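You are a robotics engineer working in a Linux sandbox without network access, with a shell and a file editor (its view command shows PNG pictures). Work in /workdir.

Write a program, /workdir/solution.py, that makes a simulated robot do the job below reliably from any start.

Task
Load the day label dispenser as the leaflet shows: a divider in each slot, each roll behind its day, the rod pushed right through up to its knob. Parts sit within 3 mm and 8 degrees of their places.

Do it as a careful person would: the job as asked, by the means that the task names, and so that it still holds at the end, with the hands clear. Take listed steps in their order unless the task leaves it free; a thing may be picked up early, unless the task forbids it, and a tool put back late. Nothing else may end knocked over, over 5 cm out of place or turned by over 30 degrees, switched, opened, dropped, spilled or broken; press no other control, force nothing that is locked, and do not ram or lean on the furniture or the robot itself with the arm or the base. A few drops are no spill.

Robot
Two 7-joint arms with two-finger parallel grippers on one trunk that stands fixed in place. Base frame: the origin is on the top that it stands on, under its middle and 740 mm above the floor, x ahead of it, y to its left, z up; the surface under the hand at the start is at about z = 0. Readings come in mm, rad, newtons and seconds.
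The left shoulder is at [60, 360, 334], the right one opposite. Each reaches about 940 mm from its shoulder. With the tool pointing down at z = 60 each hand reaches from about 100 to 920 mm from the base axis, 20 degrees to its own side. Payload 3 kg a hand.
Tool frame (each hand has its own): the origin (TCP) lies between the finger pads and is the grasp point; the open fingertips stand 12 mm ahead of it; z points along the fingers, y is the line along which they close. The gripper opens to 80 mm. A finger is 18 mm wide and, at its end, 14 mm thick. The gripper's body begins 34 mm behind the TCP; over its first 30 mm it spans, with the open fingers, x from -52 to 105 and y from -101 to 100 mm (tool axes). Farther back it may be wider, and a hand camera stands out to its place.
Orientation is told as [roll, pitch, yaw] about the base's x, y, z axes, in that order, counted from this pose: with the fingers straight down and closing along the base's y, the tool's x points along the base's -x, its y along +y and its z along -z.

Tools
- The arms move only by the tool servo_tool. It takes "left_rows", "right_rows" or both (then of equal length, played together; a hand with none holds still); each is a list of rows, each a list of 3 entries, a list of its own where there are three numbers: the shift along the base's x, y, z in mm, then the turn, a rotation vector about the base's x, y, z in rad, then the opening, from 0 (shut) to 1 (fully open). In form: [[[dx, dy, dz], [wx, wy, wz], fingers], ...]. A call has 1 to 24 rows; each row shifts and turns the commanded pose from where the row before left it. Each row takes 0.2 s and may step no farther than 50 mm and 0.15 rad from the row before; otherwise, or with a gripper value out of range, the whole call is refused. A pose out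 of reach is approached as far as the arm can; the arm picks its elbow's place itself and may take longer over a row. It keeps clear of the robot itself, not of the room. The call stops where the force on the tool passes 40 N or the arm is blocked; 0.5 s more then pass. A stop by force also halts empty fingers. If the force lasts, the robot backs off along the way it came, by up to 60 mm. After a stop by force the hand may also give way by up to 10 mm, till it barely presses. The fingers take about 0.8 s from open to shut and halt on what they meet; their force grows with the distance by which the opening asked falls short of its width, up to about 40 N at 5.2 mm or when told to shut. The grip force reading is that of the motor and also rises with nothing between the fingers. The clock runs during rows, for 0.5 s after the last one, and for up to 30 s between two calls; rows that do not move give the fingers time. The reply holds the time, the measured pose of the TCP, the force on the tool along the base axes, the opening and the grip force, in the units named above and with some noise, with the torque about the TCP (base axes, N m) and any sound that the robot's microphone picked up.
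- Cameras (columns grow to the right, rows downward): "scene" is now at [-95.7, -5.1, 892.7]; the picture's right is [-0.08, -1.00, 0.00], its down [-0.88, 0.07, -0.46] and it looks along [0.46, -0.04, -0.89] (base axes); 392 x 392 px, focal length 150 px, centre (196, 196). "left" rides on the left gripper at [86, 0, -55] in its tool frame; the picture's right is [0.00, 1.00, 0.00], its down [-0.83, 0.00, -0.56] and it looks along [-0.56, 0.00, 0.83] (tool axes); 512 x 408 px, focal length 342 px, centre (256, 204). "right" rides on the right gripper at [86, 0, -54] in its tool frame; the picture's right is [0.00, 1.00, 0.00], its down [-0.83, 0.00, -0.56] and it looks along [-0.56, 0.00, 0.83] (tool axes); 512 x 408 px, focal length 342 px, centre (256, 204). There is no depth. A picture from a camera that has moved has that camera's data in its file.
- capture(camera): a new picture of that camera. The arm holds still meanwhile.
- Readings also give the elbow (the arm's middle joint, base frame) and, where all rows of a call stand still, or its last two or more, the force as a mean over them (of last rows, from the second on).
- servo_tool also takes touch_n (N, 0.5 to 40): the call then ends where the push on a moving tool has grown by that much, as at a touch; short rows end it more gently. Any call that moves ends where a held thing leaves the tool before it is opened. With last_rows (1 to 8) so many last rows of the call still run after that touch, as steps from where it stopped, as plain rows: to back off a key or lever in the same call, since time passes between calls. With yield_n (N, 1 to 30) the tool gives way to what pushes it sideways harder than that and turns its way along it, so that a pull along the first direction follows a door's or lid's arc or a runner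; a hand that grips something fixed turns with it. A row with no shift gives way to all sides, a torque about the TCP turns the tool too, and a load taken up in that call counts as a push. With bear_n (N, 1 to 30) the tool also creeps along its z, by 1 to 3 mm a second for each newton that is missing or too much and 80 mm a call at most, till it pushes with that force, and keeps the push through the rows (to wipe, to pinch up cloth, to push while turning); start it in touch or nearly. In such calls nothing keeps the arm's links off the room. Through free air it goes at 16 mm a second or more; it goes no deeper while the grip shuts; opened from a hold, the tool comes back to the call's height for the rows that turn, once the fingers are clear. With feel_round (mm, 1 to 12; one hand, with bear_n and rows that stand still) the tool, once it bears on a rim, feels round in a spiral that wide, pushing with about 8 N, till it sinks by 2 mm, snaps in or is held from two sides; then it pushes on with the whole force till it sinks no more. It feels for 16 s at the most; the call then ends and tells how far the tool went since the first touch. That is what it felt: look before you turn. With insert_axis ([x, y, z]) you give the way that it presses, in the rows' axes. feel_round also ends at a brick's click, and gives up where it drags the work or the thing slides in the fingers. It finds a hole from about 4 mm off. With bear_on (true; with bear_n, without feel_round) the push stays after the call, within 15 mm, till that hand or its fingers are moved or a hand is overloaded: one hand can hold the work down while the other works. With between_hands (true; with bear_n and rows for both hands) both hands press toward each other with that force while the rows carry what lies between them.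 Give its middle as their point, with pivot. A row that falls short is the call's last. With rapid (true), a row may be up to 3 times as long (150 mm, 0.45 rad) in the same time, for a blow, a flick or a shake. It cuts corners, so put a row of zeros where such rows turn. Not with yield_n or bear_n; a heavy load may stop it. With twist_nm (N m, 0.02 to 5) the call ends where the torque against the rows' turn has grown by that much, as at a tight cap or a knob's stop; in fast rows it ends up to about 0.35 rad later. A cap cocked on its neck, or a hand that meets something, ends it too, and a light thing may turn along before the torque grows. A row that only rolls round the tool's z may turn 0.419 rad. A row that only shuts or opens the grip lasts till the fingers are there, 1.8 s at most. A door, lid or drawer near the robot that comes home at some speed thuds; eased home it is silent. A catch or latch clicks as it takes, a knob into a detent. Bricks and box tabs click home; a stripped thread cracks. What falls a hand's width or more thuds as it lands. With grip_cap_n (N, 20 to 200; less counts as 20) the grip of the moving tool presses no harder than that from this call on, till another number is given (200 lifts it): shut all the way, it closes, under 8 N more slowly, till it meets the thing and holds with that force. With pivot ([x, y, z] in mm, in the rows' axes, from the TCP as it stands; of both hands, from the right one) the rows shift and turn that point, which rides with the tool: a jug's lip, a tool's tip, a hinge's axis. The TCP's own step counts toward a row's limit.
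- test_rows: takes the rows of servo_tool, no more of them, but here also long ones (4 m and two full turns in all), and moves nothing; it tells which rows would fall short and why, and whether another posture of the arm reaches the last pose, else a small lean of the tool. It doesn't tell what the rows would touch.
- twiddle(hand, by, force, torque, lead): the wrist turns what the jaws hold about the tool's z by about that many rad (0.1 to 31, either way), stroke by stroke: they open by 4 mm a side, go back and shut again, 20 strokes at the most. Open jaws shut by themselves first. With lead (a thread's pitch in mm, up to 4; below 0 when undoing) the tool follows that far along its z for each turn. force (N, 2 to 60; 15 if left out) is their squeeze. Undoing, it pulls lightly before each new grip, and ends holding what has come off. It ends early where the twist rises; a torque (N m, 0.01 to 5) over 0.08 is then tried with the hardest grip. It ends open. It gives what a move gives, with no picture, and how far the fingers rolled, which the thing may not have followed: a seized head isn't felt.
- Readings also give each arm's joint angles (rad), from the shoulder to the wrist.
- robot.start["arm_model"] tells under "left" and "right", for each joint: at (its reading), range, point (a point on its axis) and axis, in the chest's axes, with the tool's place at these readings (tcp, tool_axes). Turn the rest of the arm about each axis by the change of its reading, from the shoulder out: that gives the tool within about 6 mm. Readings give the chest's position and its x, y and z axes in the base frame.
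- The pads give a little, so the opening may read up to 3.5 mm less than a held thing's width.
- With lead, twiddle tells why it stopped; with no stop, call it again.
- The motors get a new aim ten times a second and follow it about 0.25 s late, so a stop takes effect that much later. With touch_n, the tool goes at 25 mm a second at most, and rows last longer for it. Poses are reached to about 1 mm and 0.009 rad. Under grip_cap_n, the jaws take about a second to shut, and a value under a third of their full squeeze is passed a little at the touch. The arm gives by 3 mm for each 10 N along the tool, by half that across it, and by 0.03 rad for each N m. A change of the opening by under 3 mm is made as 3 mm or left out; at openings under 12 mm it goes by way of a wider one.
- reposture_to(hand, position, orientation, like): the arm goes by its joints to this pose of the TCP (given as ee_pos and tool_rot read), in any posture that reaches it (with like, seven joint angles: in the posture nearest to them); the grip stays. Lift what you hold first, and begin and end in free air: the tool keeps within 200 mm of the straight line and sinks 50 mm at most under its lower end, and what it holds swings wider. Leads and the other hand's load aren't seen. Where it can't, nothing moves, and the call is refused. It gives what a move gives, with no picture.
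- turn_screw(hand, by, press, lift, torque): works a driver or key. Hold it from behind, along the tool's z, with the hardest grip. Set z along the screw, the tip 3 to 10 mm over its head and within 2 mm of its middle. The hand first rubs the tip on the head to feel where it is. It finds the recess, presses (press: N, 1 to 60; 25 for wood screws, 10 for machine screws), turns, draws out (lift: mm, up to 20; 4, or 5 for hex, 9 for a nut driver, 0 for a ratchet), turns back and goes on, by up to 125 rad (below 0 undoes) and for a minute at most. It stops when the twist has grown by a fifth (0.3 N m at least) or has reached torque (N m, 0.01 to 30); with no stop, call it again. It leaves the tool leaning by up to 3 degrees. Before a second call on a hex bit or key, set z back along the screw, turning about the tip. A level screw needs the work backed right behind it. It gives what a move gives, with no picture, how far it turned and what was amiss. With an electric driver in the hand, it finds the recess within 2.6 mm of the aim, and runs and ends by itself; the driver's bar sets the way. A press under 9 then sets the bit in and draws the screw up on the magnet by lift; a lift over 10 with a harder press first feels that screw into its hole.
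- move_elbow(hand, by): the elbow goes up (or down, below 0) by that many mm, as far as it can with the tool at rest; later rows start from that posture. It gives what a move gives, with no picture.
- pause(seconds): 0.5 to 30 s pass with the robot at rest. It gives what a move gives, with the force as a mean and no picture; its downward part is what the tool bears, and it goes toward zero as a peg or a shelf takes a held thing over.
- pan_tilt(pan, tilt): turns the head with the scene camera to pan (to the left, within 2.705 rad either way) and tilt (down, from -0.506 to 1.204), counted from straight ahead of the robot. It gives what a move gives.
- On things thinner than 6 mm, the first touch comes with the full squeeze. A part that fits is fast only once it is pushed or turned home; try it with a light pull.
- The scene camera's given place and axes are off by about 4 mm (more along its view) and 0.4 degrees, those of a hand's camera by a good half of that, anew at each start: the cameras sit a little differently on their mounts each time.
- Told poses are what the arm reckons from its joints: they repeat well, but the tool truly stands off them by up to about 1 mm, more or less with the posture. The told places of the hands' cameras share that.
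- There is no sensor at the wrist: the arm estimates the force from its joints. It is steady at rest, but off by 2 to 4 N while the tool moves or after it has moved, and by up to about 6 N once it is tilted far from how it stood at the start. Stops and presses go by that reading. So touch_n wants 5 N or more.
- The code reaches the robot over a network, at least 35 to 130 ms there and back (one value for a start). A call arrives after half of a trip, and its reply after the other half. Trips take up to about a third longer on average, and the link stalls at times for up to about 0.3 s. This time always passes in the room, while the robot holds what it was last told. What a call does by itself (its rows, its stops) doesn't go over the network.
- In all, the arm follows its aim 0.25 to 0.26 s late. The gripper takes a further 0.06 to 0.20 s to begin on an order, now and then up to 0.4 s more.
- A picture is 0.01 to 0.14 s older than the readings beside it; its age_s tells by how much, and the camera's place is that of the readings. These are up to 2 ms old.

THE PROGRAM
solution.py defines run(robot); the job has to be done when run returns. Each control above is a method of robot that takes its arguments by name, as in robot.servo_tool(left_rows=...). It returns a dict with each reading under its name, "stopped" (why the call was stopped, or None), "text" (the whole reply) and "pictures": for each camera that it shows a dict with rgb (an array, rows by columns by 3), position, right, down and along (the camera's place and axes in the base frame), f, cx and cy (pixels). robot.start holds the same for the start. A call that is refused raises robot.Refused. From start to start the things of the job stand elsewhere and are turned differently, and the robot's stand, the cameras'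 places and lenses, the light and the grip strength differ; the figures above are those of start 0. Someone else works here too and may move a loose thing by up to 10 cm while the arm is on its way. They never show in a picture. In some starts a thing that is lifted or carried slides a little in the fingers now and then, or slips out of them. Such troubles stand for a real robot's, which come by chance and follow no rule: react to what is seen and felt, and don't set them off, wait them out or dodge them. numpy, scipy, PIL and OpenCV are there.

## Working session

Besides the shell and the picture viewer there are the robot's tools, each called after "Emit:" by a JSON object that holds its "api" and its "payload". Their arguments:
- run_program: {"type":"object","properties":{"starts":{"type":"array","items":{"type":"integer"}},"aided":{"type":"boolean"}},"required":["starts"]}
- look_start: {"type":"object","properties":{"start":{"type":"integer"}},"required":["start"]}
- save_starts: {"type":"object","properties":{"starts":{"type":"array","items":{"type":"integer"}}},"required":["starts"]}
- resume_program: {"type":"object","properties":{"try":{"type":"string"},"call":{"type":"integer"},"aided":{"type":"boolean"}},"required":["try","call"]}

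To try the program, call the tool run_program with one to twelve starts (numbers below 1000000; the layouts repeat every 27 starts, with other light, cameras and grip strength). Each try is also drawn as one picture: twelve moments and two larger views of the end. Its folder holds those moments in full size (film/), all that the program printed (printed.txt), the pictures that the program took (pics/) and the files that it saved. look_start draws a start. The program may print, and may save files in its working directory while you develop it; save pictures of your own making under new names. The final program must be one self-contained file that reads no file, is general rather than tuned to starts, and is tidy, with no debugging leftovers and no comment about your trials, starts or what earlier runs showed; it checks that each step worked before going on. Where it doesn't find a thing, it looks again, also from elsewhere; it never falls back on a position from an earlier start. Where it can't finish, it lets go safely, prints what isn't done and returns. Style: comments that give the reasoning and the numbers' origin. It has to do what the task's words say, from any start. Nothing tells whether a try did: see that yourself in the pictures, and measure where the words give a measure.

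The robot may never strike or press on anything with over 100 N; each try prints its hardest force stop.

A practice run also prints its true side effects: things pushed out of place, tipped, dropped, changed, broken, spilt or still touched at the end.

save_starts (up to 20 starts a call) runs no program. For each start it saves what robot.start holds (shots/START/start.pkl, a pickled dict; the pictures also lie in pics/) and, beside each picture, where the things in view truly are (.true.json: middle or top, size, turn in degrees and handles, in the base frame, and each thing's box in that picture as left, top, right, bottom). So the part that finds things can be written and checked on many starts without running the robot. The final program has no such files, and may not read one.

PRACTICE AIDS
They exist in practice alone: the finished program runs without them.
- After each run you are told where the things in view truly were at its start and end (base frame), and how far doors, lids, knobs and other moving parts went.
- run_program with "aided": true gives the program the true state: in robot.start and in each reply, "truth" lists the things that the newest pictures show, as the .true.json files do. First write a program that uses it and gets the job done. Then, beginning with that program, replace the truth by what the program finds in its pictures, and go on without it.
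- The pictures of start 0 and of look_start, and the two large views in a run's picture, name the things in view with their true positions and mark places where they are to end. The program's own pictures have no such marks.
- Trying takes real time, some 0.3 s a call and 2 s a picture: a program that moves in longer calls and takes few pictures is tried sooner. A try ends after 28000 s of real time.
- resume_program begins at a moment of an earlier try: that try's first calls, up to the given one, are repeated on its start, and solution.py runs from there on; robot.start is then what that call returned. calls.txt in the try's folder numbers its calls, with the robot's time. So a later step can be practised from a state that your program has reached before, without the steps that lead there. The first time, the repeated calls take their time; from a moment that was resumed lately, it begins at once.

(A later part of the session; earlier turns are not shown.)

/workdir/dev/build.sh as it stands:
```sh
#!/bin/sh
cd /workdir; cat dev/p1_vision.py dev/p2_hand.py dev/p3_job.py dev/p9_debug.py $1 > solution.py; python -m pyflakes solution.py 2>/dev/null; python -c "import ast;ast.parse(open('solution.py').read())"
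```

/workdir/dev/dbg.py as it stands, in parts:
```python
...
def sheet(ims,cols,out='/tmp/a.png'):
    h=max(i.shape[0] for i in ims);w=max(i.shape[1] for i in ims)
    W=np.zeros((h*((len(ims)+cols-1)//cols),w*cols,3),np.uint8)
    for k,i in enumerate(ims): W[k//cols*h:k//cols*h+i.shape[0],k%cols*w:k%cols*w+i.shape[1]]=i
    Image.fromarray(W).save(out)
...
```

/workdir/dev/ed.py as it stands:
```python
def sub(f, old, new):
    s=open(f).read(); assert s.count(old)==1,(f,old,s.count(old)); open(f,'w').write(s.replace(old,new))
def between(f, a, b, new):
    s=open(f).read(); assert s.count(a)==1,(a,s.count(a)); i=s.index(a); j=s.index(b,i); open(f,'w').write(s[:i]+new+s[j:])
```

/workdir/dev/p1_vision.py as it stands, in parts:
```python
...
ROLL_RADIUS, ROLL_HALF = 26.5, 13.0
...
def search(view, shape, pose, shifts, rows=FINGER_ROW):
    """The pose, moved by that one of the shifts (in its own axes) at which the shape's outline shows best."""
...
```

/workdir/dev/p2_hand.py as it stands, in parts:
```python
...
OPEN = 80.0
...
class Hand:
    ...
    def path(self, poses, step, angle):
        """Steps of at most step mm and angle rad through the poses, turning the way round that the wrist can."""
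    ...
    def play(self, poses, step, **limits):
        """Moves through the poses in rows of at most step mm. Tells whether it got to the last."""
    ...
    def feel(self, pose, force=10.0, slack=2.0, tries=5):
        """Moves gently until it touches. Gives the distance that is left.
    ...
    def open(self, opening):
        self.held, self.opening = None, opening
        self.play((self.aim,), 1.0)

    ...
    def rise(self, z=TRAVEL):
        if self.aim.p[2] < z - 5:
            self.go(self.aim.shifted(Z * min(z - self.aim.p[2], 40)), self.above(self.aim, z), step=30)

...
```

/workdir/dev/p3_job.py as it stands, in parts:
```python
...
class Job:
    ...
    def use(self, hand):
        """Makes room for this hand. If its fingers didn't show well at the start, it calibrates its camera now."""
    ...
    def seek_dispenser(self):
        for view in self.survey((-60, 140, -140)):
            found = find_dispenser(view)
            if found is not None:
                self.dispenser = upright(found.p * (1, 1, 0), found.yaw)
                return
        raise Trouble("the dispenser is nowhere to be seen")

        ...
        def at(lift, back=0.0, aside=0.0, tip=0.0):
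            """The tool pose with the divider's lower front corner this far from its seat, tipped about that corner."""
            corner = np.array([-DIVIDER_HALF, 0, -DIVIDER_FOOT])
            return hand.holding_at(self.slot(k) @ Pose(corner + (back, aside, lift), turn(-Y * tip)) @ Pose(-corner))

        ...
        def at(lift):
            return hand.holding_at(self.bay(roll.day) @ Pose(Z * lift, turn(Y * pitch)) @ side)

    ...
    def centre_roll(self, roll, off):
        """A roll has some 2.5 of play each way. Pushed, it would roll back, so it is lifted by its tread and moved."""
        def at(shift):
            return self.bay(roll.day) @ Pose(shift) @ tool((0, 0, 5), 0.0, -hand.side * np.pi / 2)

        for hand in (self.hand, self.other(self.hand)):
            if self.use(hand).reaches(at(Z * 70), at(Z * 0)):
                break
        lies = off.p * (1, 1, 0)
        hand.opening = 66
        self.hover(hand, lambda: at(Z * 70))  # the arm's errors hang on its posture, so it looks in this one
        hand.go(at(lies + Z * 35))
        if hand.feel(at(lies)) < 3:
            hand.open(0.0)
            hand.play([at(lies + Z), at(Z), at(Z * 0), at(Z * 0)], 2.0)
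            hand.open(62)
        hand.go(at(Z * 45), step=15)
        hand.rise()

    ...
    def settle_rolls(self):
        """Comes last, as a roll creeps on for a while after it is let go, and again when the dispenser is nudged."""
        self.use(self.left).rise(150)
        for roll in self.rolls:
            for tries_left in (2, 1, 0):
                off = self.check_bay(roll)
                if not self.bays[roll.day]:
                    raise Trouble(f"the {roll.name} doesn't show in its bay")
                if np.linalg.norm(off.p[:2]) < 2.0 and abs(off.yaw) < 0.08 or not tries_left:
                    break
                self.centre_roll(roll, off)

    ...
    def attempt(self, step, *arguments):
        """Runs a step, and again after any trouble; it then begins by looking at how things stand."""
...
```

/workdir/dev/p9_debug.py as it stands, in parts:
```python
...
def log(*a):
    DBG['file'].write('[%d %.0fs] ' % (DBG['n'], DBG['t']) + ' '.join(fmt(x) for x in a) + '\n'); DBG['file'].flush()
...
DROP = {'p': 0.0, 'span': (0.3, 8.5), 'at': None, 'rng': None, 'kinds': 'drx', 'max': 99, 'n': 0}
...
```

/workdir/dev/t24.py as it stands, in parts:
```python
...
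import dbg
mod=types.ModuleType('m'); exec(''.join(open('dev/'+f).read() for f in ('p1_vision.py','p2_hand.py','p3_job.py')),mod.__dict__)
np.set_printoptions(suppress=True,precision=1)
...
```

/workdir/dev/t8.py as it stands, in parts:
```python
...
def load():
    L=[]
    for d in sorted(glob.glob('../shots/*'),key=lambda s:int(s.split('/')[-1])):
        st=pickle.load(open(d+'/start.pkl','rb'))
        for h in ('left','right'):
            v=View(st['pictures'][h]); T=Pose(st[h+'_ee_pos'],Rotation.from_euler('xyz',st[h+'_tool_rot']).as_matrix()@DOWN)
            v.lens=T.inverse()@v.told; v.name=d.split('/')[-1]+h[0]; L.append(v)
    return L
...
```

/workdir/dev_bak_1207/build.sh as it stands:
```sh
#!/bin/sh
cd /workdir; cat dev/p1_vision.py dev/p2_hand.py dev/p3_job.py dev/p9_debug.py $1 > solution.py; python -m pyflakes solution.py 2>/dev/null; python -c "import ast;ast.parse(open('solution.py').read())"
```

```bash
cd /workdir; grep EXP runs/036_*/log.txt | cut -d' ' -f4-; python - <<'E'
import sys,types,glob,numpy as np,cv2
sys.path.insert(0,'dev')
import dbg,pickle
d=pickle.load(open('runs/031_start124/v194.pkl','rb'))
im=d['pic']['rgb']
f=sorted(glob.glob('runs/036_*/v*.pkl'))[-2]
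im2=pickle.load(open(f,'rb'))['pic']['rgb']
dbg.sheet([cv2.resize(i,None,fx=1.4,fy=1.4,interpolation=cv2.INTER_CUBIC)[::-1,::-1] for i in (im,im2)],2)
E
```

```text
A 0 2.5 -> 2.4 [22, 22, 22, 20, 20, 20, 20] 52.60 [ 0.1 -0.4  4.9]
A 1 -1.0 -> -1.9 [36, 37, 37, 37, 36, 36, 36] 52.60 [-0.4 -1.1  4.7]
A 2 2.5 -> 1.9 [24, 24, 24, 19, 19, 19, 19] 52.60 [-1.5 -0.   5.1]
A 3 2.6 -> 2.4 [23, 23, 23, 18, 18, 18, 18] 52.60 [-1.1  0.4  5.2]
A 4 1.9 -> 0.8 [22, 22, 22, 18, 18, 18, 18] 52.60 [-1.7  0.5  6. ]
A 5 2.5 -> 1.8 [23, 22, 22, 18, 18, 18, 18] 52.60 [-1.3 -0.1  5. ]
A 6 2.6 -> 0.4 [22, 22, 22, 14, 14, 14, 14] 52.60 [-0.6  0.   3.8]
D 0 2.4 -> 2.2 [20, 21, 21, 18, 18, 18, 18] 52.60 [0.  0.4 5.6]
D 1 -1.8 -> 0.2 [36, 36, 36, 36, 36, 36, 36] 52.60 [-0.8  0.6  5.7]
D 2 2.0 -> 1.2 [19, 20, 20, 20, 20, 20, 20] 52.60 [-0.2  0.   6.1]
D 3 2.4 -> 0.2 [18, 18, 18, 18, 18, 18, 18] 52.60 [-0.8  0.5  4.1]
D 4 0.9 -> 1.1 [18, 18, 18, 18, 18, 18, 18] 52.60 [-0.3  0.7  4.3]
D 5 1.6 -> 2.5 [18, 18, 18, 8, 8, 8, 8] 52.60 [-0.6  0.5  4.9]
D 6 0.6 -> -0.4 [14, 14, 14, 20, 20, 20, 20] 52.60 [0.7 0.5 3.8]
A 0 2.4 -> 0.4 [18, 18, 18, 18, 18, 18, 18] 52.60 [-0.4  0.2  5.5]
A 1 0.2 -> 0.6 [36, 36, 36, 36, 36, 36, 36] 52.60 [-0.3  0.1  5.9]
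A 2 1.2 -> -0.2 [20, 19, 19, 20, 20, 20, 20] 52.60 [-0.8  0.4  4.6]
A 3 0.2 -> 0.5 [18, 18, 18, 18, 18, 18, 18] 52.60 [-0.4  0.3  5.2]
A 4 1.0 -> 0.9 [18, 18, 18, 18, 18, 18, 18] 52.60 [-0.7  0.4  5.3]
A 5 2.5 -> 2.0 [8, 8, 8, 4, 4, 4, 4] 52.60 [-1.   0.2  5.3]
A 6 -0.4 -> 1.2 [20, 21, 20, 16, 16, 16, 16] 52.60 [-1.   0.1  4.4]
```

View /tmp/a.png

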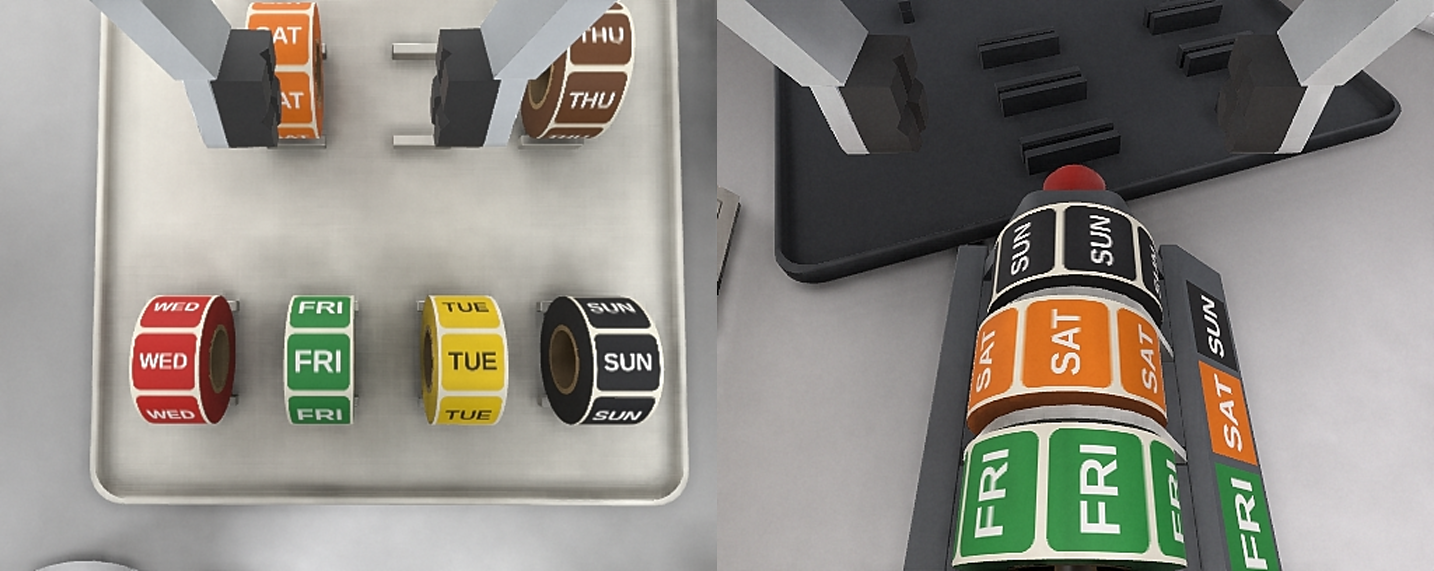

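```bash
cd /workdir; python - <<'E'
import sys; sys.path.insert(0,'dev')
import os; os.chdir('dev')
from ed import *
sub('p3_job.py','''            hand.open(0.0)
            hand.play([at(lies + Z)''','''            hand.open(2 * ROLL_RADIUS - 3)  # half the full squeeze, which kicks it less as it is let go
            hand.play([at(lies + Z)''')
sub('p3_job.py','for tries_left in (2, 1, 0):','for tries_left in (3, 2, 1, 0):')
E
cat dev/track.py; python dev/track.py runs/036_start19 "black" | head -12; awk '/^\[21 /,/^\[56 /' runs/036_start19/log.txt | cut -c1-200; python - <<'E'
import sys,types,glob,numpy as np,cv2
sys.path.insert(0,'dev')
import dbg,pickle
fs=sorted(glob.glob('runs/036_*/v*.pkl'))
print(fs[:14])
E
```

```text
import sys,glob,pickle
last=None
for f in sorted(glob.glob(sys.argv[1]+'/v*.pkl'),key=lambda f:int(f.split('/v')[-1][:-4])):
    T=pickle.load(open(f,'rb'))['truth'] or []
    now=[(t['centre'],t['yaw'],t['tilt']) for t in T if sys.argv[2] in t['name']]
    if now and now!=last: print(f.split('/')[-1],now); last=now
v006.pkl [([327.0, -295.0, 10.0], -90.0, 0)]
v054.pkl [([329.0, -300.0, 10.0], -82.0, 0)]
[21 393s] rod <[ 455.72 -373.56    9.63] [ -1.94   1.47 -74.23]> 7.50 0.72
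[23 393s] rod plan <[   0. -172.    0.] [-127.28  127.28   -0.  ]> 0.00
[25 399s]    ! ['stopped in row 6 (right hand): the force on the tool changed by as much as was asked; the '] [-0.4, 1.7, 2.8] [289.5, -420.6, 24.6]
[26 400s]    ! ['stopped in row 2 (right hand): the force on the tool changed by as much as was asked; the '] [-0.5, 1.0, 3.0] [289.6, -420.7, 24.6]
[26 400s] felt 8.21
[28 403s] TROUBLE the fingers missed the part
[30 405s] dispenser <[374.63  10.32  -0.17] [  0.     0.   -11.01]> 1.00
[32 407s] dispenser <[374.74   9.98  -0.25] [  0.     0.   -11.05]> 0.98
[35 409s] rod guess <[ 452.24 -373.47   18.  ] [  0.  -0. -74.]> 6.64
[40 412s] rod <[ 455.53 -374.01    9.38] [ -1.62   1.23 -74.15]> 7.39 0.73
[41 412s]    test right hand would fall short: row 5, 6, 7 (row 5: joint 4 at its end (1 is at the shoulder); short by 19.0 mm and 0.0 rad; another posture of the arm r
[42 412s]    test right hand would fall short: row 13, 14, 15, 16 (row 13: the arm would meet the robot's body; short by 3.0 mm and 0.052 rad; another posture of the ar
[43 412s]    test right hand would fall short: row 6 (row 6: joint 4 at its end (1 is at the shoulder); short by 33.0 mm and 0.0 rad; another posture of the arm reaches
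[44 412s]    test right hand would fall short: row 14, 15, 16 (row 14: the arm would meet the robot's body; short by 42.0 mm and 0.0 rad; another posture of the arm rea
[46 412s] rod plan <[   0. -195.    0.] [ 122.9  -122.64    1.92]> 0.00
[48 418s]    ! ['stopped in row 6 (right hand): the force on the tool changed by as much as was asked; the '] [1.6, 0.1, 2.1] [267.5, -425.8, 16.6]
[48 418s] felt 1.70
[54 430s] dispenser <[374.41  10.55  -0.9 ] [  0.     0.   -11.12]> 1.00
[57 432s] dispenser <[373.47  10.62  -1.11] [  0.     0.   -11.11]> 1.00
[57 432s] held rod <[-0.74 -0.03  4.06] [ 1.17 -0.   -0.08]> <[ 0.47 -0.5  -0.52] [-0.83  0.01 -0.76]> 0.87
[61 436s] dispenser <[374.23  10.24  -1.05] [  0.     0.   -11.12]> 1.00
[64 438s] dispenser <[373.67  10.71  -1.45] [  0.    0.  -11.1]> 1.00
[64 438s] held rod <[ 1.   -0.01 -0.06] [ 0.59 -0.   -0.03]> <[ 0.2   0.2  -0.52] [ 0.09 -0.    0.05]> 0.87
[67 441s] dispenser <[373.74  10.76  -1.48] [  0.    0.  -11.1]> 1.00
[67 441s] rod in 0.78 0.09
[70 452s] rod fed 1.48
[75 460s] dispenser <[374.37  10.07   0.02] [  0.     0.   -11.16]> 1.00
[77 461s] dispenser <[374.38  10.1   -0.18] [  0.     0.   -11.09]> 0.99
[77 461s] knob [79.5894 79.3405] 0.14 -214.36 44.03
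[81 473s]    ! ['stopped in row 19 (right hand): the force on the tool changed by as much as was asked; the'] [-0.5, -0.7, -0.8] [343.4, -144.3, 46.6]
[82 474s] rod pushed 0.00 2.29
[86 481s] dispenser <[374.29   9.99  -0.02] [  0.     0.   -11.19]> 1.00
[88 482s] dispenser <[374.4   10.31   0.02] [  0.     0.   -11.13]> 0.98
[88 482s] knob [0.2579 0.2767] -0.30 -136.42 45.86
[91 488s] dispenser <[374.31   9.53  -0.45] [  0.     0.   -11.23]> 1.00
[91 488s] bay 0 <[1.09 0.36 0.  ] [ 0.    0.   -0.04]> 0.86 2.50 True
[93 492s] dispenser <[375.51   9.13  -0.54] [  0.     0.   -11.25]> 0.92
[103 510s] dispenser <[374.48   9.33  -0.66] [  0.     0.   -11.37]> 1.00
[103 510s] bay 0 <[1.22 0.2  0.  ] [ 0.    0.   -0.01]> 0.80 2.38 True
[103 510s] EXP A 0 2.5 -> 2.4 [22, 22, 22, 20, 20, 20, 20] 52.60 [ 0.1 -0.4  4.9]
[105 511s] dispenser <[374.48   9.68  -0.57] [  0.     0.   -11.35]> 1.00
[105 511s] bay 1 <[-1.68  0.1   0.  ] [ 0.    0.   -0.49]> 0.69 -1.00 True
[107 515s] dispenser <[375.47   9.44  -0.54] [  0.     0.   -11.33]> 0.99
[117 532s] dispenser <[374.49   9.48  -0.57] [  0.     0.   -11.32]> 1.00
[117 532s] bay 1 <[0.87 0.17 0.  ] [ 0.    0.   -0.09]> 0.64 -1.88 True
[117 532s] EXP A 1 -1.0 -> -1.9 [36, 37, 37, 37, 36, 36, 36] 52.60 [-0.4 -1.1  4.7]
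[119 534s] dispenser <[374.69   9.61  -0.54] [  0.     0.   -11.33]> 1.00
[119 534s] bay 2 <[ 0.82 -0.75  0.  ] [ 0.   0.  -0.5]> 0.77 2.50 True
[121 538s] dispenser <[375.42   9.28  -0.49] [  0.     0.   -11.34]> 0.99
[131 555s] dispenser <[374.42   9.63  -0.69] [  0.     0.   -11.37]> 1.00
[131 555s] bay 2 <[ 0.76 -0.02  0.  ] [ 0.  0. -0.]> 0.76 1.88 True
[131 555s] EXP A 2 2.5 -> 1.9 [24, 24, 24, 19, 19, 19, 19] 52.60 [-1.5 -0.   5.1]
[133 557s] dispenser <[374.49   9.62  -0.71] [  0.     0.   -11.32]> 1.00
[133 557s] bay 3 <[1.23 0.18 0.  ] [0.   0.   0.17]> 0.78 2.62 True
[135 561s] dispenser <[375.34   9.51  -0.52] [  0.     0.   -11.35]> 0.99
[145 578s] dispenser <[374.42   9.75  -0.77] [  0.     0.   -11.29]> 1.00
[145 578s] bay 3 <[ 1.49 -0.14  0.  ] [ 0.    0.   -0.09]> 0.82 2.38 True
[145 578s] EXP A 3 2.6 -> 2.4 [23, 23, 23, 18, 18, 18, 18] 52.60 [-1.1  0.4  5.2]
[147 580s] dispenser <[374.47   9.39  -0.61] [  0.     0.   -11.34]> 1.00
[147 580s] bay 4 <[0.51 0.5  0.  ] [0.   0.   0.14]> 0.72 1.88 True
[149 584s] dispenser <[375.09   9.22  -0.74] [  0.     0.   -11.31]> 1.00
[159 602s] dispenser <[374.61   9.61  -0.63] [  0.     0.   -11.32]> 1.00
[159 602s] bay 4 <[-0.25  0.29  0.  ] [0.   0.   0.01]> 0.87 0.75 True
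[159 602s] EXP A 4 1.9 -> 0.8 [22, 22, 22, 18, 18, 18, 18] 52.60 [-1.7  0.5  6. ]
[161 604s] dispenser <[374.25   9.75  -0.75] [  0.     0.   -11.32]> 1.00
[161 604s] bay 5 <[1.18 0.87 0.  ] [0.   0.   0.03]> 0.73 2.50 True
[163 608s] dispenser <[375.35   9.46  -0.92] [  0.     0.   -11.34]> 1.00
[173 625s] dispenser <[374.51   9.58  -0.52] [  0.     0.   -11.38]> 1.00
[173 625s] bay 5 <[0.61 0.82 0.  ] [ 0.    0.   -0.48]> 0.83 1.75 True
[173 625s] EXP A 5 2.5 -> 1.8 [23, 22, 22, 18, 18, 18, 18] 52.60 [-1.3 -0.1  5. ]
[175 626s] dispenser <[374.45   9.62  -0.53] [  0.     0.   -11.33]> 1.00
[175 626s] bay 6 <[1.12 1.76 0.  ] [ 0.    0.   -0.16]> 0.61 2.62 True
[177 631s] dispenser <[375.31   9.64  -0.79] [  0.    0.  -11.3]> 1.00
[187 648s] dispenser <[374.44   9.81  -0.79] [  0.     0.   -11.27]> 1.00
[187 648s] bay 6 <[-0.11  0.22  0.  ] [ 0.    0.   -0.11]> 0.75 0.38 True
[187 648s] EXP A 6 2.6 -> 0.4 [22, 22, 22, 14, 14, 14, 14] 52.60 [-0.6  0.   3.8]
[189 650s] dispenser <[374.4    9.56  -0.53] [  0.     0.   -11.34]> 1.00
[189 650s] bay 0 <[1.22 0.15 0.  ] [ 0.    0.   -0.11]> 0.85 2.38 True
[191 654s] dispenser <[375.43   9.77  -0.49] [  0.     0.   -11.34]> 0.92
[201 672s] dispenser <[374.28   9.51  -0.56] [  0.     0.   -11.37]> 1.00
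[201 672s] bay 0 <[1.35 0.21 0.  ] [0.   0.   0.07]> 0.87 2.25 True
[201 672s] EXP D 0 2.4 -> 2.2 [20, 21, 21, 18, 18, 18, 18] 52.60 [0.  0.4 5.6]
[203 673s] dispenser <[374.36   9.59  -0.54] [  0.     0.   -11.28]> 1.00
[203 673s] bay 1 <[-1.21  0.12  0.  ] [ 0.    0.   -0.16]> 0.73 -1.75 True
[205 677s] dispenser <[375.24   9.5   -0.56] [  0.     0.   -11.31]> 0.99
[215 694s] dispenser <[374.56   9.59  -0.23] [  0.    0.  -11.3]> 1.00
[215 694s] bay 1 <[0.01 0.41 0.  ] [0. 0. 0.]> 0.70 0.25 True
[215 694s] EXP D 1 -1.8 -> 0.2 [36, 36, 36, 36, 36, 36, 36] 52.60 [-0.8  0.6  5.7]
[217 695s] dispenser <[374.48   9.61  -0.75] [  0.     0.   -11.32]> 1.00
[217 695s] bay 2 <[ 0.89 -0.01  0.  ] [0.   0.   0.04]> 0.79 2.00 True
[219 699s] dispenser <[375.5    9.39  -0.68] [  0.     0.   -11.35]> 1.00
[229 716s] dispenser <[374.46   9.36  -0.79] [  0.     0.   -11.28]> 1.00
[229 716s] bay 2 <[ 0.06 -0.14  0.  ] [ 0.    0.   -0.11]> 0.78 1.25 True
[229 716s] EXP D 2 2.0 -> 1.2 [19, 20, 20, 20, 20, 20, 20] 52.60 [-0.2  0.   6.1]
[231 718s] dispenser <[374.31   9.63  -0.76] [  0.     0.   -11.33]> 1.00
[231 718s] bay 3 <[ 1.55 -0.13  0.  ] [ 0.    0.   -0.01]> 0.79 2.38 True
[233 722s] dispenser <[375.44   9.49  -1.05] [  0.     0.   -11.32]> 0.99
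[243 739s] dispenser <[374.39   9.72  -0.86] [  0.    0.  -11.3]> 1.00
[243 739s] bay 3 <[-0.69  0.69  0.  ] [ 0.    0.   -0.02]> 0.82 0.25 True
[243 739s] EXP D 3 2.4 -> 0.2 [18, 18, 18, 18, 18, 18, 18] 52.60 [-0.8  0.5  4.1]
[245 740s] dispenser <[374.56   9.7   -0.73] [  0.     0.   -11.31]> 1.00
[245 740s] bay 4 <[-0.11  0.26  0.  ] [0.   0.   0.06]> 0.84 0.88 True
[247 744s] dispenser <[375.4    9.48  -0.77] [  0.     0.   -11.34]> 0.99
[257 761s] dispenser <[374.47   9.74  -0.57] [  0.     0.   -11.29]> 1.00
[257 761s] bay 4 <[0.06 0.14 0.  ] [ 0.    0.   -0.06]> 0.84 1.12 True
[257 761s] EXP D 4 0.9 -> 1.1 [18, 18, 18, 18, 18, 18, 18] 52.60 [-0.3  0.7  4.3]
[259 762s] dispenser <[374.44   9.51  -0.78] [  0.    0.  -11.3]> 1.00
[259 762s] bay 5 <[0.59 0.76 0.  ] [ 0.    0.   -0.45]> 0.78 1.62 True
[261 767s] dispenser <[375.17   9.41  -1.05] [  0.     0.   -11.31]> 1.00
[271 783s] dispenser <[374.21   9.62  -0.68] [  0.     0.   -11.31]> 1.00
[271 783s] bay 5 <[2.38 0.15 0.  ] [ 0.    0.   -0.27]> 0.45 2.50 True
[271 783s] EXP D 5 1.6 -> 2.5 [18, 18, 18, 8, 8, 8, 8] 52.60 [-0.6  0.5  4.9]
[273 784s] dispenser <[374.57   9.8   -0.79] [  0.     0.   -11.33]> 1.00
[273 784s] bay 6 <[0.23 0.22 0.  ] [ 0.    0.   -0.34]> 0.56 0.62 True
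[275 789s] dispenser <[375.09   9.72  -0.95] [  0.     0.   -11.26]> 1.00
[285 806s] dispenser <[374.5    9.63  -0.68] [  0.     0.   -11.34]> 1.00
[285 806s] bay 6 <[-1.6   0.46  0.  ] [0.   0.   0.06]> 0.60 -0.38 True
[285 806s] EXP D 6 0.6 -> -0.4 [14, 14, 14, 20, 20, 20, 20] 52.60 [0.7 0.5 3.8]
[287 808s] dispenser <[374.42   9.58  -0.85] [  0.    0.  -11.3]> 1.00
[287 808s] bay 0 <[1.44 0.13 0.  ] [0.   0.   0.09]> 0.87 2.38 True
[289 812s] dispenser <[375.21   9.34  -0.72] [  0.     0.   -11.34]> 0.91
[299 829s] dispenser <[374.64   9.35  -0.48] [  0.     0.   -11.31]> 1.00
[299 829s] bay 0 <[-0.71 -0.25  0.  ] [0.   0.   0.08]> 0.87 0.38 True
[299 829s] EXP A 0 2.4 -> 0.4 [18, 18, 18, 18, 18, 18, 18] 52.60 [-0.4  0.2  5.5]
[301 830s] dispenser <[374.47   9.55  -0.65] [  0.     0.   -11.32]> 1.00
[301 830s] bay 1 <[-0.05  0.51  0.  ] [0.   0.   0.18]> 0.71 0.25 True
[303 835s] dispenser <[375.44   9.3   -0.86] [  0.     0.   -11.34]> 0.99
[313 852s] dispenser <[374.48   9.66  -0.61] [  0.     0.   -11.31]> 1.00
[313 852s] bay 1 <[ 0.19 -0.6   0.  ] [0.   0.   0.11]> 0.75 0.62 True
[313 852s] EXP A 1 0.2 -> 0.6 [36, 36, 36, 36, 36, 36, 36] 52.60 [-0.3  0.1  5.9]
[315 853s] dispenser <[374.53   9.68  -0.62] [  0.     0.   -11.34]> 1.00
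[315 853s] bay 2 <[ 0.12 -0.11  0.  ] [ 0.    0.   -0.12]> 0.79 1.25 True
[317 858s] dispenser <[375.46   9.53  -0.74] [  0.     0.   -11.34]> 1.00
[327 875s] dispenser <[374.35   9.46  -0.5 ] [  0.     0.   -11.32]> 1.00
[327 875s] bay 2 <[ 0.86 -0.22  0.  ] [ 0.   0.  -0.1]> 0.78 -0.25 True
[327 875s] EXP A 2 1.2 -> -0.2 [20, 19, 19, 20, 20, 20, 20] 52.60 [-0.8  0.4  4.6]
[329 876s] dispenser <[374.23   9.58  -0.6 ] [  0.     0.   -11.32]> 1.00
[329 876s] bay 3 <[1.38 0.74 0.  ] [0.   0.   0.16]> 0.53 0.25 True
[331 880s] dispenser <[375.36   9.57  -0.51] [  0.     0.   -11.32]> 1.00
[341 898s] dispenser <[374.5    9.57  -0.56] [  0.     0.   -11.29]> 1.00
[341 898s] bay 3 <[-0.36 -0.26  0.  ] [0.   0.   0.05]> 0.72 0.50 True
[341 898s] EXP A 3 0.2 -> 0.5 [18, 18, 18, 18, 18, 18, 18] 52.60 [-0.4  0.3  5.2]
[343 899s] dispenser <[374.47   9.65  -0.59] [  0.     0.   -11.31]> 1.00
[343 899s] bay 4 <[0.06 0.15 0.  ] [0.   0.   0.05]> 0.86 1.00 True
[345 903s] dispenser <[375.63   9.48  -0.75] [  0.     0.   -11.34]> 1.00
[355 920s] dispenser <[374.51   9.74  -0.57] [  0.     0.   -11.34]> 1.00
[355 920s] bay 4 <[-0.16  0.22  0.  ] [0.   0.   0.03]> 0.86 0.88 True
[355 920s] EXP A 4 1.0 -> 0.9 [18, 18, 18, 18, 18, 18, 18] 52.60 [-0.7  0.4  5.3]
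[357 921s] dispenser <[374.63   9.64  -0.93] [  0.     0.   -11.31]> 1.00
[357 921s] bay 5 <[1.64 0.1  0.  ] [ 0.    0.   -0.17]> 0.54 2.50 True
[359 925s] dispenser <[375.21   9.6   -1.16] [  0.     0.   -11.34]> 1.00
[369 943s] dispenser <[374.52   9.78  -0.8 ] [  0.     0.   -11.34]> 1.00
[369 943s] bay 5 <[ 1.85 -0.13  0.  ] [ 0.    0.   -0.22]> 0.50 2.00 True
[369 943s] EXP A 5 2.5 -> 2.0 [8, 8, 8, 4, 4, 4, 4] 52.60 [-1.   0.2  5.3]
[371 944s] dispenser <[374.5    9.67  -0.89] [  0.    0.  -11.3]> 1.00
[371 944s] bay 6 <[-1.36  0.35  0.  ] [ 0.    0.   -0.26]> 0.50 -0.38 True
[373 948s] dispenser <[375.23   9.76  -1.01] [  0.    0.  -11.3]> 1.00
[383 965s] dispenser <[374.45   9.88  -0.79] [  0.    0.  -11.3]> 1.00
[383 965s] bay 6 <[ 0.57 -0.66  0.  ] [ 0.    0.   -0.65]> 0.57 1.25 True
[383 965s] EXP A 6 -0.4 -> 1.2 [20, 21, 20, 16, 16, 16, 16] 52.60 [-1.   0.1  4.4]
[385 970s]   TRUE day label dispenser [-8.9  0.  33. ] 0.00 0
[385 970s]   TRUE tuesday label roll [ 0.9 65.1 45. ] 0.00 36
[385 970s]   TRUE wednesday label roll [-0.1 33.3 45. ] 0.00 20
[385 970s]   TRUE thursday label roll [ 0.3 -0.2 45. ] 0.00 18
[385 970s]   TRUE friday label roll [  0.5 -32.8  45. ] 0.00 18
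[385 970s]   TRUE saturday label roll [  0.9 -66.3  45. ] 0.00 4
[385 970s]   TRUE sunday label roll [  0.2 -99.1  45. ] -1.00 16
[385 970s]   TRUE roll divider [  0.4 -16.5  37. ] -1.00 0
[385 970s]   TRUE roll divider [-1.  16.8 37. ] -1.00 0
[385 970s]   TRUE roll divider [ -1.1 -82.   37. ] -1.00 0
[385 970s]   TRUE roll divider [-0.2 49.6 37. ] 0.00 0
[385 970s]   TRUE roll divider [ -0.3 -49.3  37. ] -1.00 0
[385 970s]   TRUE dispenser rod [-0.5 -6.5 44. ] 0.00 0
['runs/036_start19/v006.pkl', 'runs/036_start19/v010.pkl', 'runs/036_start19/v013.pkl', 'runs/036_start19/v016.pkl', 'runs/036_start19/v019.pkl', 'runs/036_start19/v021.pkl', 'runs/036_start19/v030.pkl', 'runs/036_start19/v032.pkl', 'runs/036_start19/v035.pkl', 'runs/036_start19/v038.pkl', 'runs/036_start19/v040.pkl', 'runs/036_start19/v054.pkl', 'runs/036_start19/v057.pkl', 'runs/036_start19/v061.pkl']
```

```bash
cd /workdir; cat > dev/t26.py <<'E'
import re,glob,collections
picks=collections.Counter(); slips=[]
for f in sorted(glob.glob('runs/*/log.txt')):
    kind=None; inj=False; t0=0
    for l in open(f):
        m=re.search(r'\] inspect (\w+)',l)
        if m: kind='divider' if m[1]=='divider' else 'roll'
        if 'rod plan' in l or 'rod shift' in l: kind='rod'
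        if '] felt' in l: picks[kind]+=1; inj=False; t0=int(l.split()[1][:-2])
        if 'INJECTED DROP' in l: inj=True
        if 'slipped out' in l and not inj: slips.append((f[5:-8],kind,int(l.split()[1][:-2])-t0))
        m=re.search(r'\] held <\[(.*?)\]',l)
        if m and kind=='roll' and '032' not in f and abs(float(m[1].split()[2]))>3.5: slips.append((f[5:-8],'roll slide',m[1]))
        m=re.search(r'divider in \d 0 (\S+)',l)
        if m and '032' not in f and (6<float(m[1])<24 or float(m[1])>32): slips.append((f[5:-8],'div slide',m[1]))
print(picks); [print(s) for s in slips]
E
python dev/t26.py
```

```text
Counter({'divider': 180, 'roll': 172, 'rod': 57})
('011_start1', 'div slide', '8.08')
('011_start1', 'div slide', '8.57')
('011_start1', 'div slide', '7.50')
('011_start1', 'div slide', '7.70')
('011_start1', 'div slide', '7.00')
('016_start1', 'div slide', '41.97')
('017_start17', 'rod', 118)
('017_start17', 'rod', 150)
('023_start8', 'roll slide', ' 2.35  0.19 -5.91')
('025_start13', 'roll slide', '-2.7  -1.48  4.17')
('029_start14', 'div slide', '14.41')
('029_start2', 'div slide', '8.17')
('029_start2', 'div slide', '32.57')
('029_start20', 'div slide', '22.84')
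('030_start7', 'div slide', '33.24')
('030_start7', 'div slide', '33.43')
('031_start108', 'div slide', '13.10')
('031_start108', 'div slide', '38.59')
('031_start108', 'div slide', '40.16')
('031_start117', 'roll slide', ' 0.97  0.31 -5.41')
('031_start117', 'rod', 13)
('031_start122', 'roll', 4)
('031_start128', 'div slide', '14.37')
('031_start128', 'div slide', '22.78')
('031_start128', 'div slide', '19.38')
('032_start108', 'divider', 43)
('032_start108', 'rod', 4)
```

```bash
cd /workdir; cat > dev/final.sh <<'E'
#!/bin/sh
cd /workdir; cat dev/p0_doc.py dev/p1_vision.py dev/p2_hand.py dev/p3_job.py | grep -v -E '^\s*log\(' | sed -e 's/left = \(hand.feel(.*)\) *#L$/\1/' > solution.py
python -m pyflakes solution.py; awk 'length > 120 {print FILENAME": "FNR": "length}' solution.py; wc solution.py
E
cat > dev/p0_doc.py <<'E'
"""Loads the day label dispenser: six dividers, seven rolls, then the rod.

All is found and measured with the hand cameras, by fitting the parts' outlines to the pictures.
A held part and the dispenser are measured in the same picture, so the errors of arm and camera
cancel, and the last millimetres of every move go by feel. Each step ends with a look at what it
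did. After any trouble it looks at how things stand and starts that step over.
"""
E
sh dev/final.sh
```

```text
solution.py: 340: 121
solution.py: 619: 123
solution.py: 805: 124
solution.py: 806: 123
solution.py: 942: 121
solution.py: 951: 130
solution.py: 1171: 125
solution.py: 1174: 126
solution.py: 1207: 121
solution.py: 1298: 124
solution.py: 1362: 122
 1421  9368 72876 solution.py
python3.13: No module named pyflakes
```

Emit:
{"api": "run_program", "payload": {"starts": [203,211]}}

```text
start 203: the program ran to its end; ended at 552 s after 495 calls; force stops 0; side effects: none; picture: runs/037_start203/film.png
truly, at the start (base frame, mm): day label dispenser middle [330.0, -98.0, 33.0], turned -82.0 degrees; monday label roll middle [357.0, 198.0, 31.0], turned -90.0 degrees; tuesday label roll middle [232.0, 186.0, 31.0], turned -90.0 degrees; wednesday label roll middle [232.0, 302.0, 31.0], turned -90.0 degrees; thursday label roll middle [357.0, 136.0, 31.0], turned -90.0 degrees; friday label roll middle [232.0, 244.0, 31.0], turned -90.0 degrees; saturday label roll middle [357.0, 260.0, 31.0], turned -90.0 degrees; sunday label roll middle [232.0, 128.0, 31.0], turned -90.0 degrees; roll divider middle [232.0, -295.0, 36.0], turned -90.0 degrees; roll divider middle [232.0, -345.0, 36.0], turned -90.0 degrees; roll divider middle [232.0, -395.0, 36.0], turned -90.0 degrees; roll divider middle [347.0, -295.0, 36.0], turned -90.0 degrees; roll divider middle [347.0, -345.0, 36.0], turned -90.0 degrees; roll divider middle [347.0, -395.0, 36.0], turned -90.0 degrees; dispenser rod middle [243.0, -518.0, 17.0], turned 15.0 degrees; day label leaflet middle [597.0, -90.0, 133.0], turned -90.0 degrees
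truly, at the end (base frame, mm): day label dispenser middle [330.0, -98.0, 33.0], turned -82.0 degrees; monday label roll middle [323.0, 1.0, 45.0], turned -82.0 degrees; tuesday label roll middle [329.0, -31.0, 45.0], turned -82.0 degrees; wednesday label roll middle [334.0, -64.0, 45.0], turned -82.0 degrees; thursday label roll middle [339.0, -97.0, 45.0], turned -82.0 degrees; friday label roll middle [342.0, -129.0, 45.0], turned -82.0 degrees; saturday label roll middle [346.0, -162.0, 45.0], turned -81.0 degrees; sunday label roll middle [353.0, -194.0, 45.0], turned -82.0 degrees; roll divider middle [340.0, -113.0, 37.0], turned -82.0 degrees; roll divider middle [345.0, -146.0, 37.0], turned -82.0 degrees; roll divider middle [336.0, -81.0, 37.0], turned -82.0 degrees; roll divider middle [349.0, -178.0, 37.0], turned -82.0 degrees; dispenser rod middle [339.0, -104.0, 44.0], turned -82.0 degrees; black divider tray middle [327.0, -396.0, 10.0], turned -90.0 degrees; white roll tray middle [327.0, 215.0, 6.0], turned -90.0 degrees
Trouble: the fingers missed the part.
Trouble: the fingers missed the part.
Trouble: the free hand can't get a view of the rod.
The dispenser is loaded.

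start 211: the program ran to its end; ended at 488 s after 429 calls; force stops 0; side effects: none; picture: runs/037_start211/film.png
truly, at the start (base frame, mm): day label dispenser middle [349.0, -73.0, 33.0], turned -92.0 degrees; monday label roll middle [357.0, 198.0, 31.0], turned -90.0 degrees; tuesday label roll middle [232.0, 186.0, 31.0], turned -90.0 degrees; wednesday label roll middle [232.0, 302.0, 31.0], turned -90.0 degrees; thursday label roll middle [357.0, 136.0, 31.0], turned -90.0 degrees; friday label roll middle [232.0, 244.0, 31.0], turned -90.0 degrees; saturday label roll middle [357.0, 260.0, 31.0], turned -90.0 degrees; sunday label roll middle [232.0, 128.0, 31.0], turned -90.0 degrees; roll divider middle [232.0, -345.0, 36.0], turned -90.0 degrees; dispenser rod middle [327.0, -470.0, 18.0], turned -180.0 degrees; day label leaflet middle [597.0, -90.0, 133.0], turned -90.0 degrees; white roll tray middle [327.0, 215.0, 6.0], turned -90.0 degrees; black divider tray middle [327.0, -395.0, 10.0], turned -90.0 degrees
truly, at the end (base frame, mm): day label dispenser middle [349.0, -73.0, 33.0], turned -92.0 degrees; monday label roll middle [361.0, 25.0, 45.0], turned -92.0 degrees; tuesday label roll middle [359.0, -8.0, 45.0], turned -92.0 degrees; wednesday label roll middle [358.0, -40.0, 45.0], turned -91.0 degrees; thursday label roll middle [359.0, -74.0, 45.0], turned -92.0 degrees; friday label roll middle [356.0, -106.0, 45.0], turned -92.0 degrees; saturday label roll middle [356.0, -140.0, 45.0], turned -92.0 degrees; sunday label roll middle [354.0, -172.0, 45.0], turned -92.0 degrees; roll divider middle [358.0, -57.0, 37.0], turned -92.0 degrees; roll divider middle [356.0, -122.0, 37.0], turned -92.0 degrees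; roll divider middle [357.0, -90.0, 37.0], turned -92.0 degrees; roll divider middle [355.0, -155.0, 37.0], turned -92.0 degrees; dispenser rod middle [357.0, -80.0, 44.0], turned -92.0 degrees; black divider tray middle [327.0, -394.0, 10.0], turned -90.0 degrees; white roll tray middle [327.0, 215.0, 6.0], turned -90.0 degrees
The dispenser is loaded.
```

View /workdir/runs/037_start203/film.png

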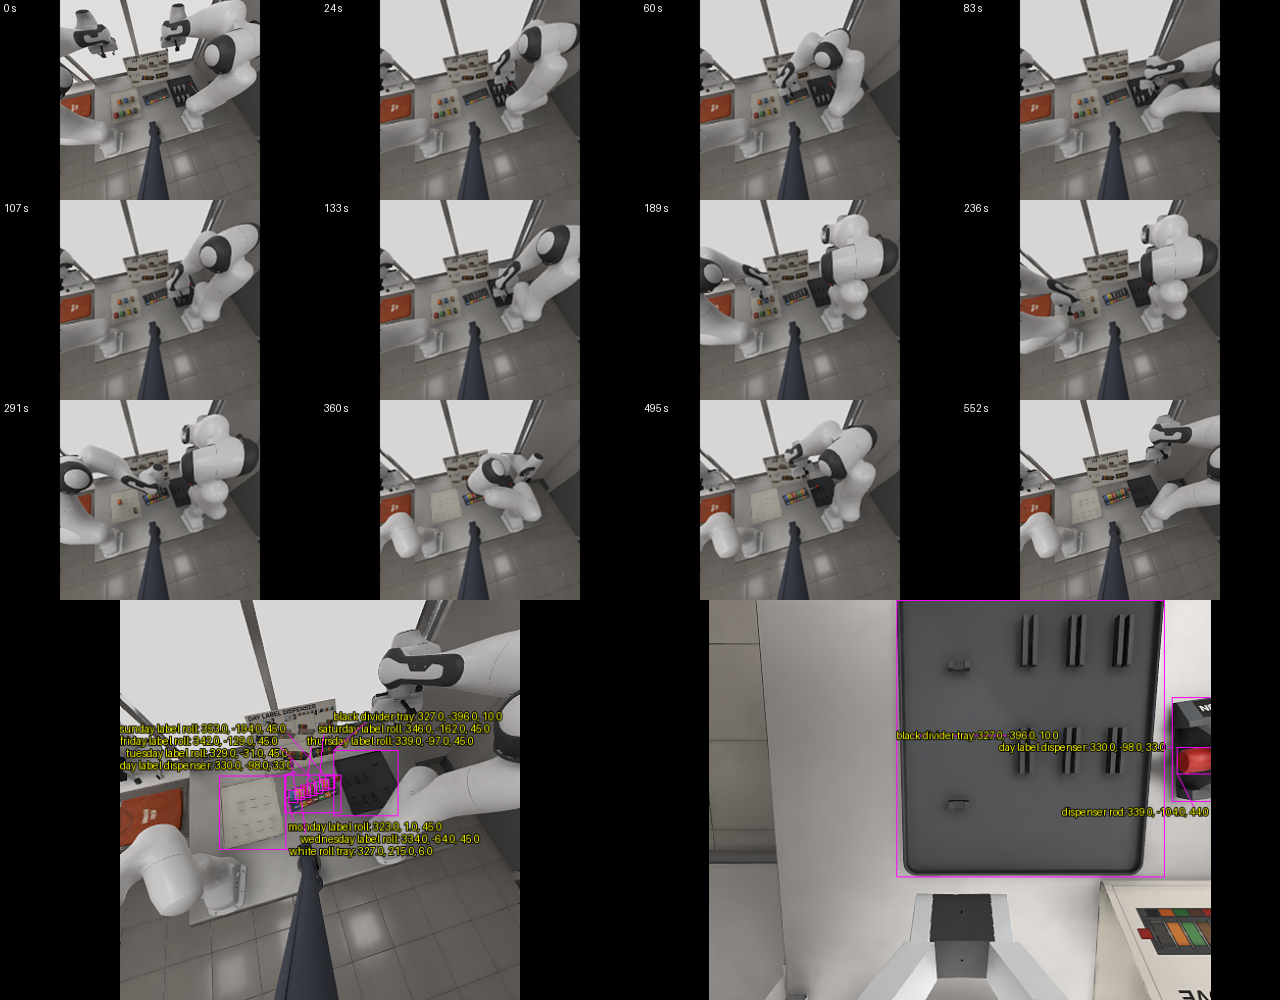

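```bash
cd /workdir; ls runs/037_start203 runs/037_start203/pics | head -20 | tr '\n' ' '; sed -n '300,345p' runs/037_start203/calls.txt | tr '\n' ';'; cat runs/037_start203/printed.txt; python - <<'E'
import json,glob
for n in range(27):
    T={}
    for f in glob.glob('shots/%d/pics/*.true.json'%n)+glob.glob('shots/%d/*.true.json'%n):
        d=json.load(open(f)); d=d if isinstance(d,list) else d.get('things',d)
        for t in d: T[t['name']]=t
    r=T.get('dispenser rod'); D=T.get('day label dispenser')
    print(n, r and (r['centre'],r['yaw']), D and (D['centre'][:2],D['yaw']+90))
E
```

```text
runs/037_start203: calls.txt film film.png pics printed.txt solution.py  runs/037_start203/pics: 000_left.json 000_left.png 000_right.json 000_right.png 000_scene.json 000_scene.png 008_right.json 008_right.png 012_right.json 012_right.png 015_right.json 300 314.7 s servo_tool;301 316.8 s servo_tool;302 317.8 s servo_tool;303 318.7 s servo_tool;304 320.3 s servo_tool;305 320.3 s capture;306 321.3 s servo_tool;307 321.3 s test_rows;308 323.9 s servo_tool;309 323.9 s capture;310 324.0 s test_rows;311 325.7 s servo_tool;312 325.8 s capture;313 327.1 s servo_tool;314 327.2 s capture;315 327.6 s test_rows;316 329.4 s servo_tool;317 331.3 s servo_tool;318 332.3 s servo_tool;319 333.4 s servo_tool;320 334.8 s servo_tool;321 334.8 s test_rows;322 337.2 s servo_tool;323 337.2 s capture;324 338.0 s servo_tool;325 340.1 s servo_tool;326 341.6 s servo_tool;327 342.5 s servo_tool;328 344.1 s servo_tool;329 344.1 s capture;330 345.1 s servo_tool;331 348.8 s servo_tool;332 348.9 s test_rows;333 350.8 s servo_tool;334 350.8 s capture;335 350.9 s test_rows;336 352.4 s servo_tool;337 352.5 s capture;338 354.0 s servo_tool;339 354.1 s capture;340 354.3 s test_rows;341 354.3 s test_rows;342 359.8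 s servo_tool;343 361.1 s servo_tool;344 362.9 s servo_tool;345 363.9 s servo_tool;Trouble: the fingers missed the part.
Trouble: the fingers missed the part.
Trouble: the free hand can't get a view of the rod.
The dispenser is loaded.
0 ([327.0, -470.0, 18.0], 180.0) ([375.0, -80.0], 2.0)
1 ([327.0, -470.0, 18.0], -180.0) ([333.0, -83.0], -9.0)
2 ([327.0, -470.0, 18.0], 180.0) ([304.0, -99.0], -4.0)
3 ([327.0, -470.0, 18.0], 180.0) ([324.0, -90.0], 18.0)
4 ([327.0, -470.0, 18.0], 180.0) ([342.0, -101.0], -5.0)
5 ([323.0, -432.0, 13.0], -177.0) ([321.0, -80.0], -4.0)
6 ([327.0, -470.0, 18.0], -180.0) ([291.0, -86.0], -15.0)
7 ([327.0, -470.0, 18.0], 180.0) ([300.0, -98.0], 6.0)
8 ([243.0, -493.0, 17.0], -11.0) ([306.0, -88.0], -15.0)
9 ([265.0, -518.0, 17.0], 43.0) ([377.0, -100.0], -8.0)
10 ([327.0, -470.0, 18.0], -180.0) ([323.0, -91.0], 5.0)
11 ([327.0, -370.0, 18.0], 180.0) ([369.0, 18.0], -7.0)
12 ([327.0, -470.0, 18.0], -180.0) ([360.0, -76.0], 2.0)
13 ([327.0, -470.0, 18.0], 180.0) ([330.0, -93.0], -19.0)
14 ([243.0, -517.0, 17.0], 15.0) ([330.0, -98.0], 8.0)
15 ([327.0, -370.0, 18.0], 180.0) ([349.0, -6.0], -2.0)
16 ([327.0, -470.0, 18.0], 180.0) ([373.0, -83.0], 3.0)
17 ([327.0, -470.0, 18.0], 180.0) ([344.0, -88.0], -15.0)
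18 ([339.0, -518.0, 17.0], 160.0) ([358.0, -74.0], 2.0)
19 ([320.0, -413.0, 14.0], -164.0) ([367.0, 11.0], -11.0)
20 ([336.0, -532.0, 17.0], -162.0) ([355.0, -89.0], -17.0)
21 ([327.0, -470.0, 18.0], -180.0) ([297.0, -88.0], 6.0)
22 ([327.0, -470.0, 18.0], 180.0) ([349.0, -73.0], -2.0)
23 ([327.0, -470.0, 18.0], -180.0) ([311.0, -95.0], -4.0)
24 ([327.0, -470.0, 18.0], 180.0) ([341.0, -83.0], -9.0)
25 ([327.0, -470.0, 18.0], -180.0) ([335.0, -96.0], -5.0)
26 ([327.0, -470.0, 18.0], 180.0) ([291.0, -96.0], 5.0)
```

```bash
cd /workdir; cat > dev/e_r2.py <<'E'
OFF = 3.0
def do(self):
    self.slots = [True] * 6; self.bays = [True] * 7
    for hand in self.hands:
        if hand.width < 79: hand.open(OPEN)
    self.use(self.left); self.use(self.right); self.seek_dispenser()
    self.attempt(self.load_rod)
Job.do = do
E
cat > dev/e_r3.py <<'E'
OFF = 3.0
def do(self):
    for hand in self.hands: hand.rise(350)
    self.use(self.left); self.use(self.right); self.seek_dispenser()
    while not all(self.slots):
        self.attempt(self.load_divider)
    log('DIVIDERS DONE')
    self.attempt(self.load_rod)
Job.do = do
E
cat > dev/rodlog.sh <<'E'
for d in "$@"; do echo == $d; grep -E "rod|felt|TROUBLE|test|knob|heard|INJ|DONE" $d/log.txt | awk '/DIVIDERS DONE/{s=""} {s=s substr($0,1,150) "\n"} END{printf "%s", s}' | grep -v "rod guess\|TRUE"; done
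E
sh dev/build.sh dev/e_r2.py
```

```text
(no output)
```

Emit:
{"api": "resume_program", "payload": {"try": "037_start203", "call": 329, "aided": true}}

```text
start 203: the program ran to its end; ended at 484 s after 108 calls; force stops 1, the hardest at 40 N; side effects: none; picture: runs/038_start203/film.png
truly, at the start (base frame, mm): day label dispenser middle [330.0, -98.0, 33.0], turned -82.0 degrees; monday label roll middle [357.0, 198.0, 31.0], turned -90.0 degrees; tuesday label roll middle [232.0, 186.0, 31.0], turned -90.0 degrees; wednesday label roll middle [232.0, 302.0, 31.0], turned -90.0 degrees; thursday label roll middle [357.0, 136.0, 31.0], turned -90.0 degrees; friday label roll middle [232.0, 244.0, 31.0], turned -90.0 degrees; saturday label roll middle [357.0, 260.0, 31.0], turned -90.0 degrees; sunday label roll middle [232.0, 128.0, 31.0], turned -90.0 degrees; roll divider middle [232.0, -295.0, 36.0], turned -90.0 degrees; roll divider middle [232.0, -345.0, 36.0], turned -90.0 degrees; roll divider middle [232.0, -395.0, 36.0], turned -90.0 degrees; roll divider middle [347.0, -295.0, 36.0], turned -90.0 degrees; roll divider middle [347.0, -345.0, 36.0], turned -90.0 degrees; roll divider middle [347.0, -395.0, 36.0], turned -90.0 degrees; dispenser rod middle [243.0, -518.0, 17.0], turned 15.0 degrees; day label leaflet middle [597.0, -90.0, 133.0], turned -90.0 degrees
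truly, at the end (base frame, mm): day label dispenser middle [330.0, -98.0, 33.0], turned -82.0 degrees; monday label roll middle [323.0, 1.0, 45.0], turned -82.0 degrees; tuesday label roll middle [330.0, -30.0, 45.0], turned -82.0 degrees; wednesday label roll middle [334.0, -64.0, 45.0], turned -82.0 degrees; thursday label roll middle [339.0, -97.0, 45.0], turned -82.0 degrees; friday label roll middle [342.0, -129.0, 45.0], turned -82.0 degrees; saturday label roll middle [346.0, -162.0, 45.0], turned -81.0 degrees; sunday label roll middle [353.0, -194.0, 45.0], turned -82.0 degrees; roll divider middle [340.0, -113.0, 37.0], turned -82.0 degrees; roll divider middle [345.0, -146.0, 37.0], turned -82.0 degrees; roll divider middle [335.0, -81.0, 37.0], turned -82.0 degrees; roll divider middle [349.0, -178.0, 37.0], turned -82.0 degrees; roll divider middle [331.0, -48.0, 37.0], turned -82.0 degrees; roll divider middle [327.0, -15.0, 37.0], turned -82.0 degrees; dispenser rod middle [339.0, -104.0, 44.0], turned -82.0 degrees; black divider tray middle [327.0, -395.0, 10.0], turned -90.0 degrees
Trouble: the fingers missed the part.
Trouble: the fingers missed the part.
The dispenser is loaded.
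```

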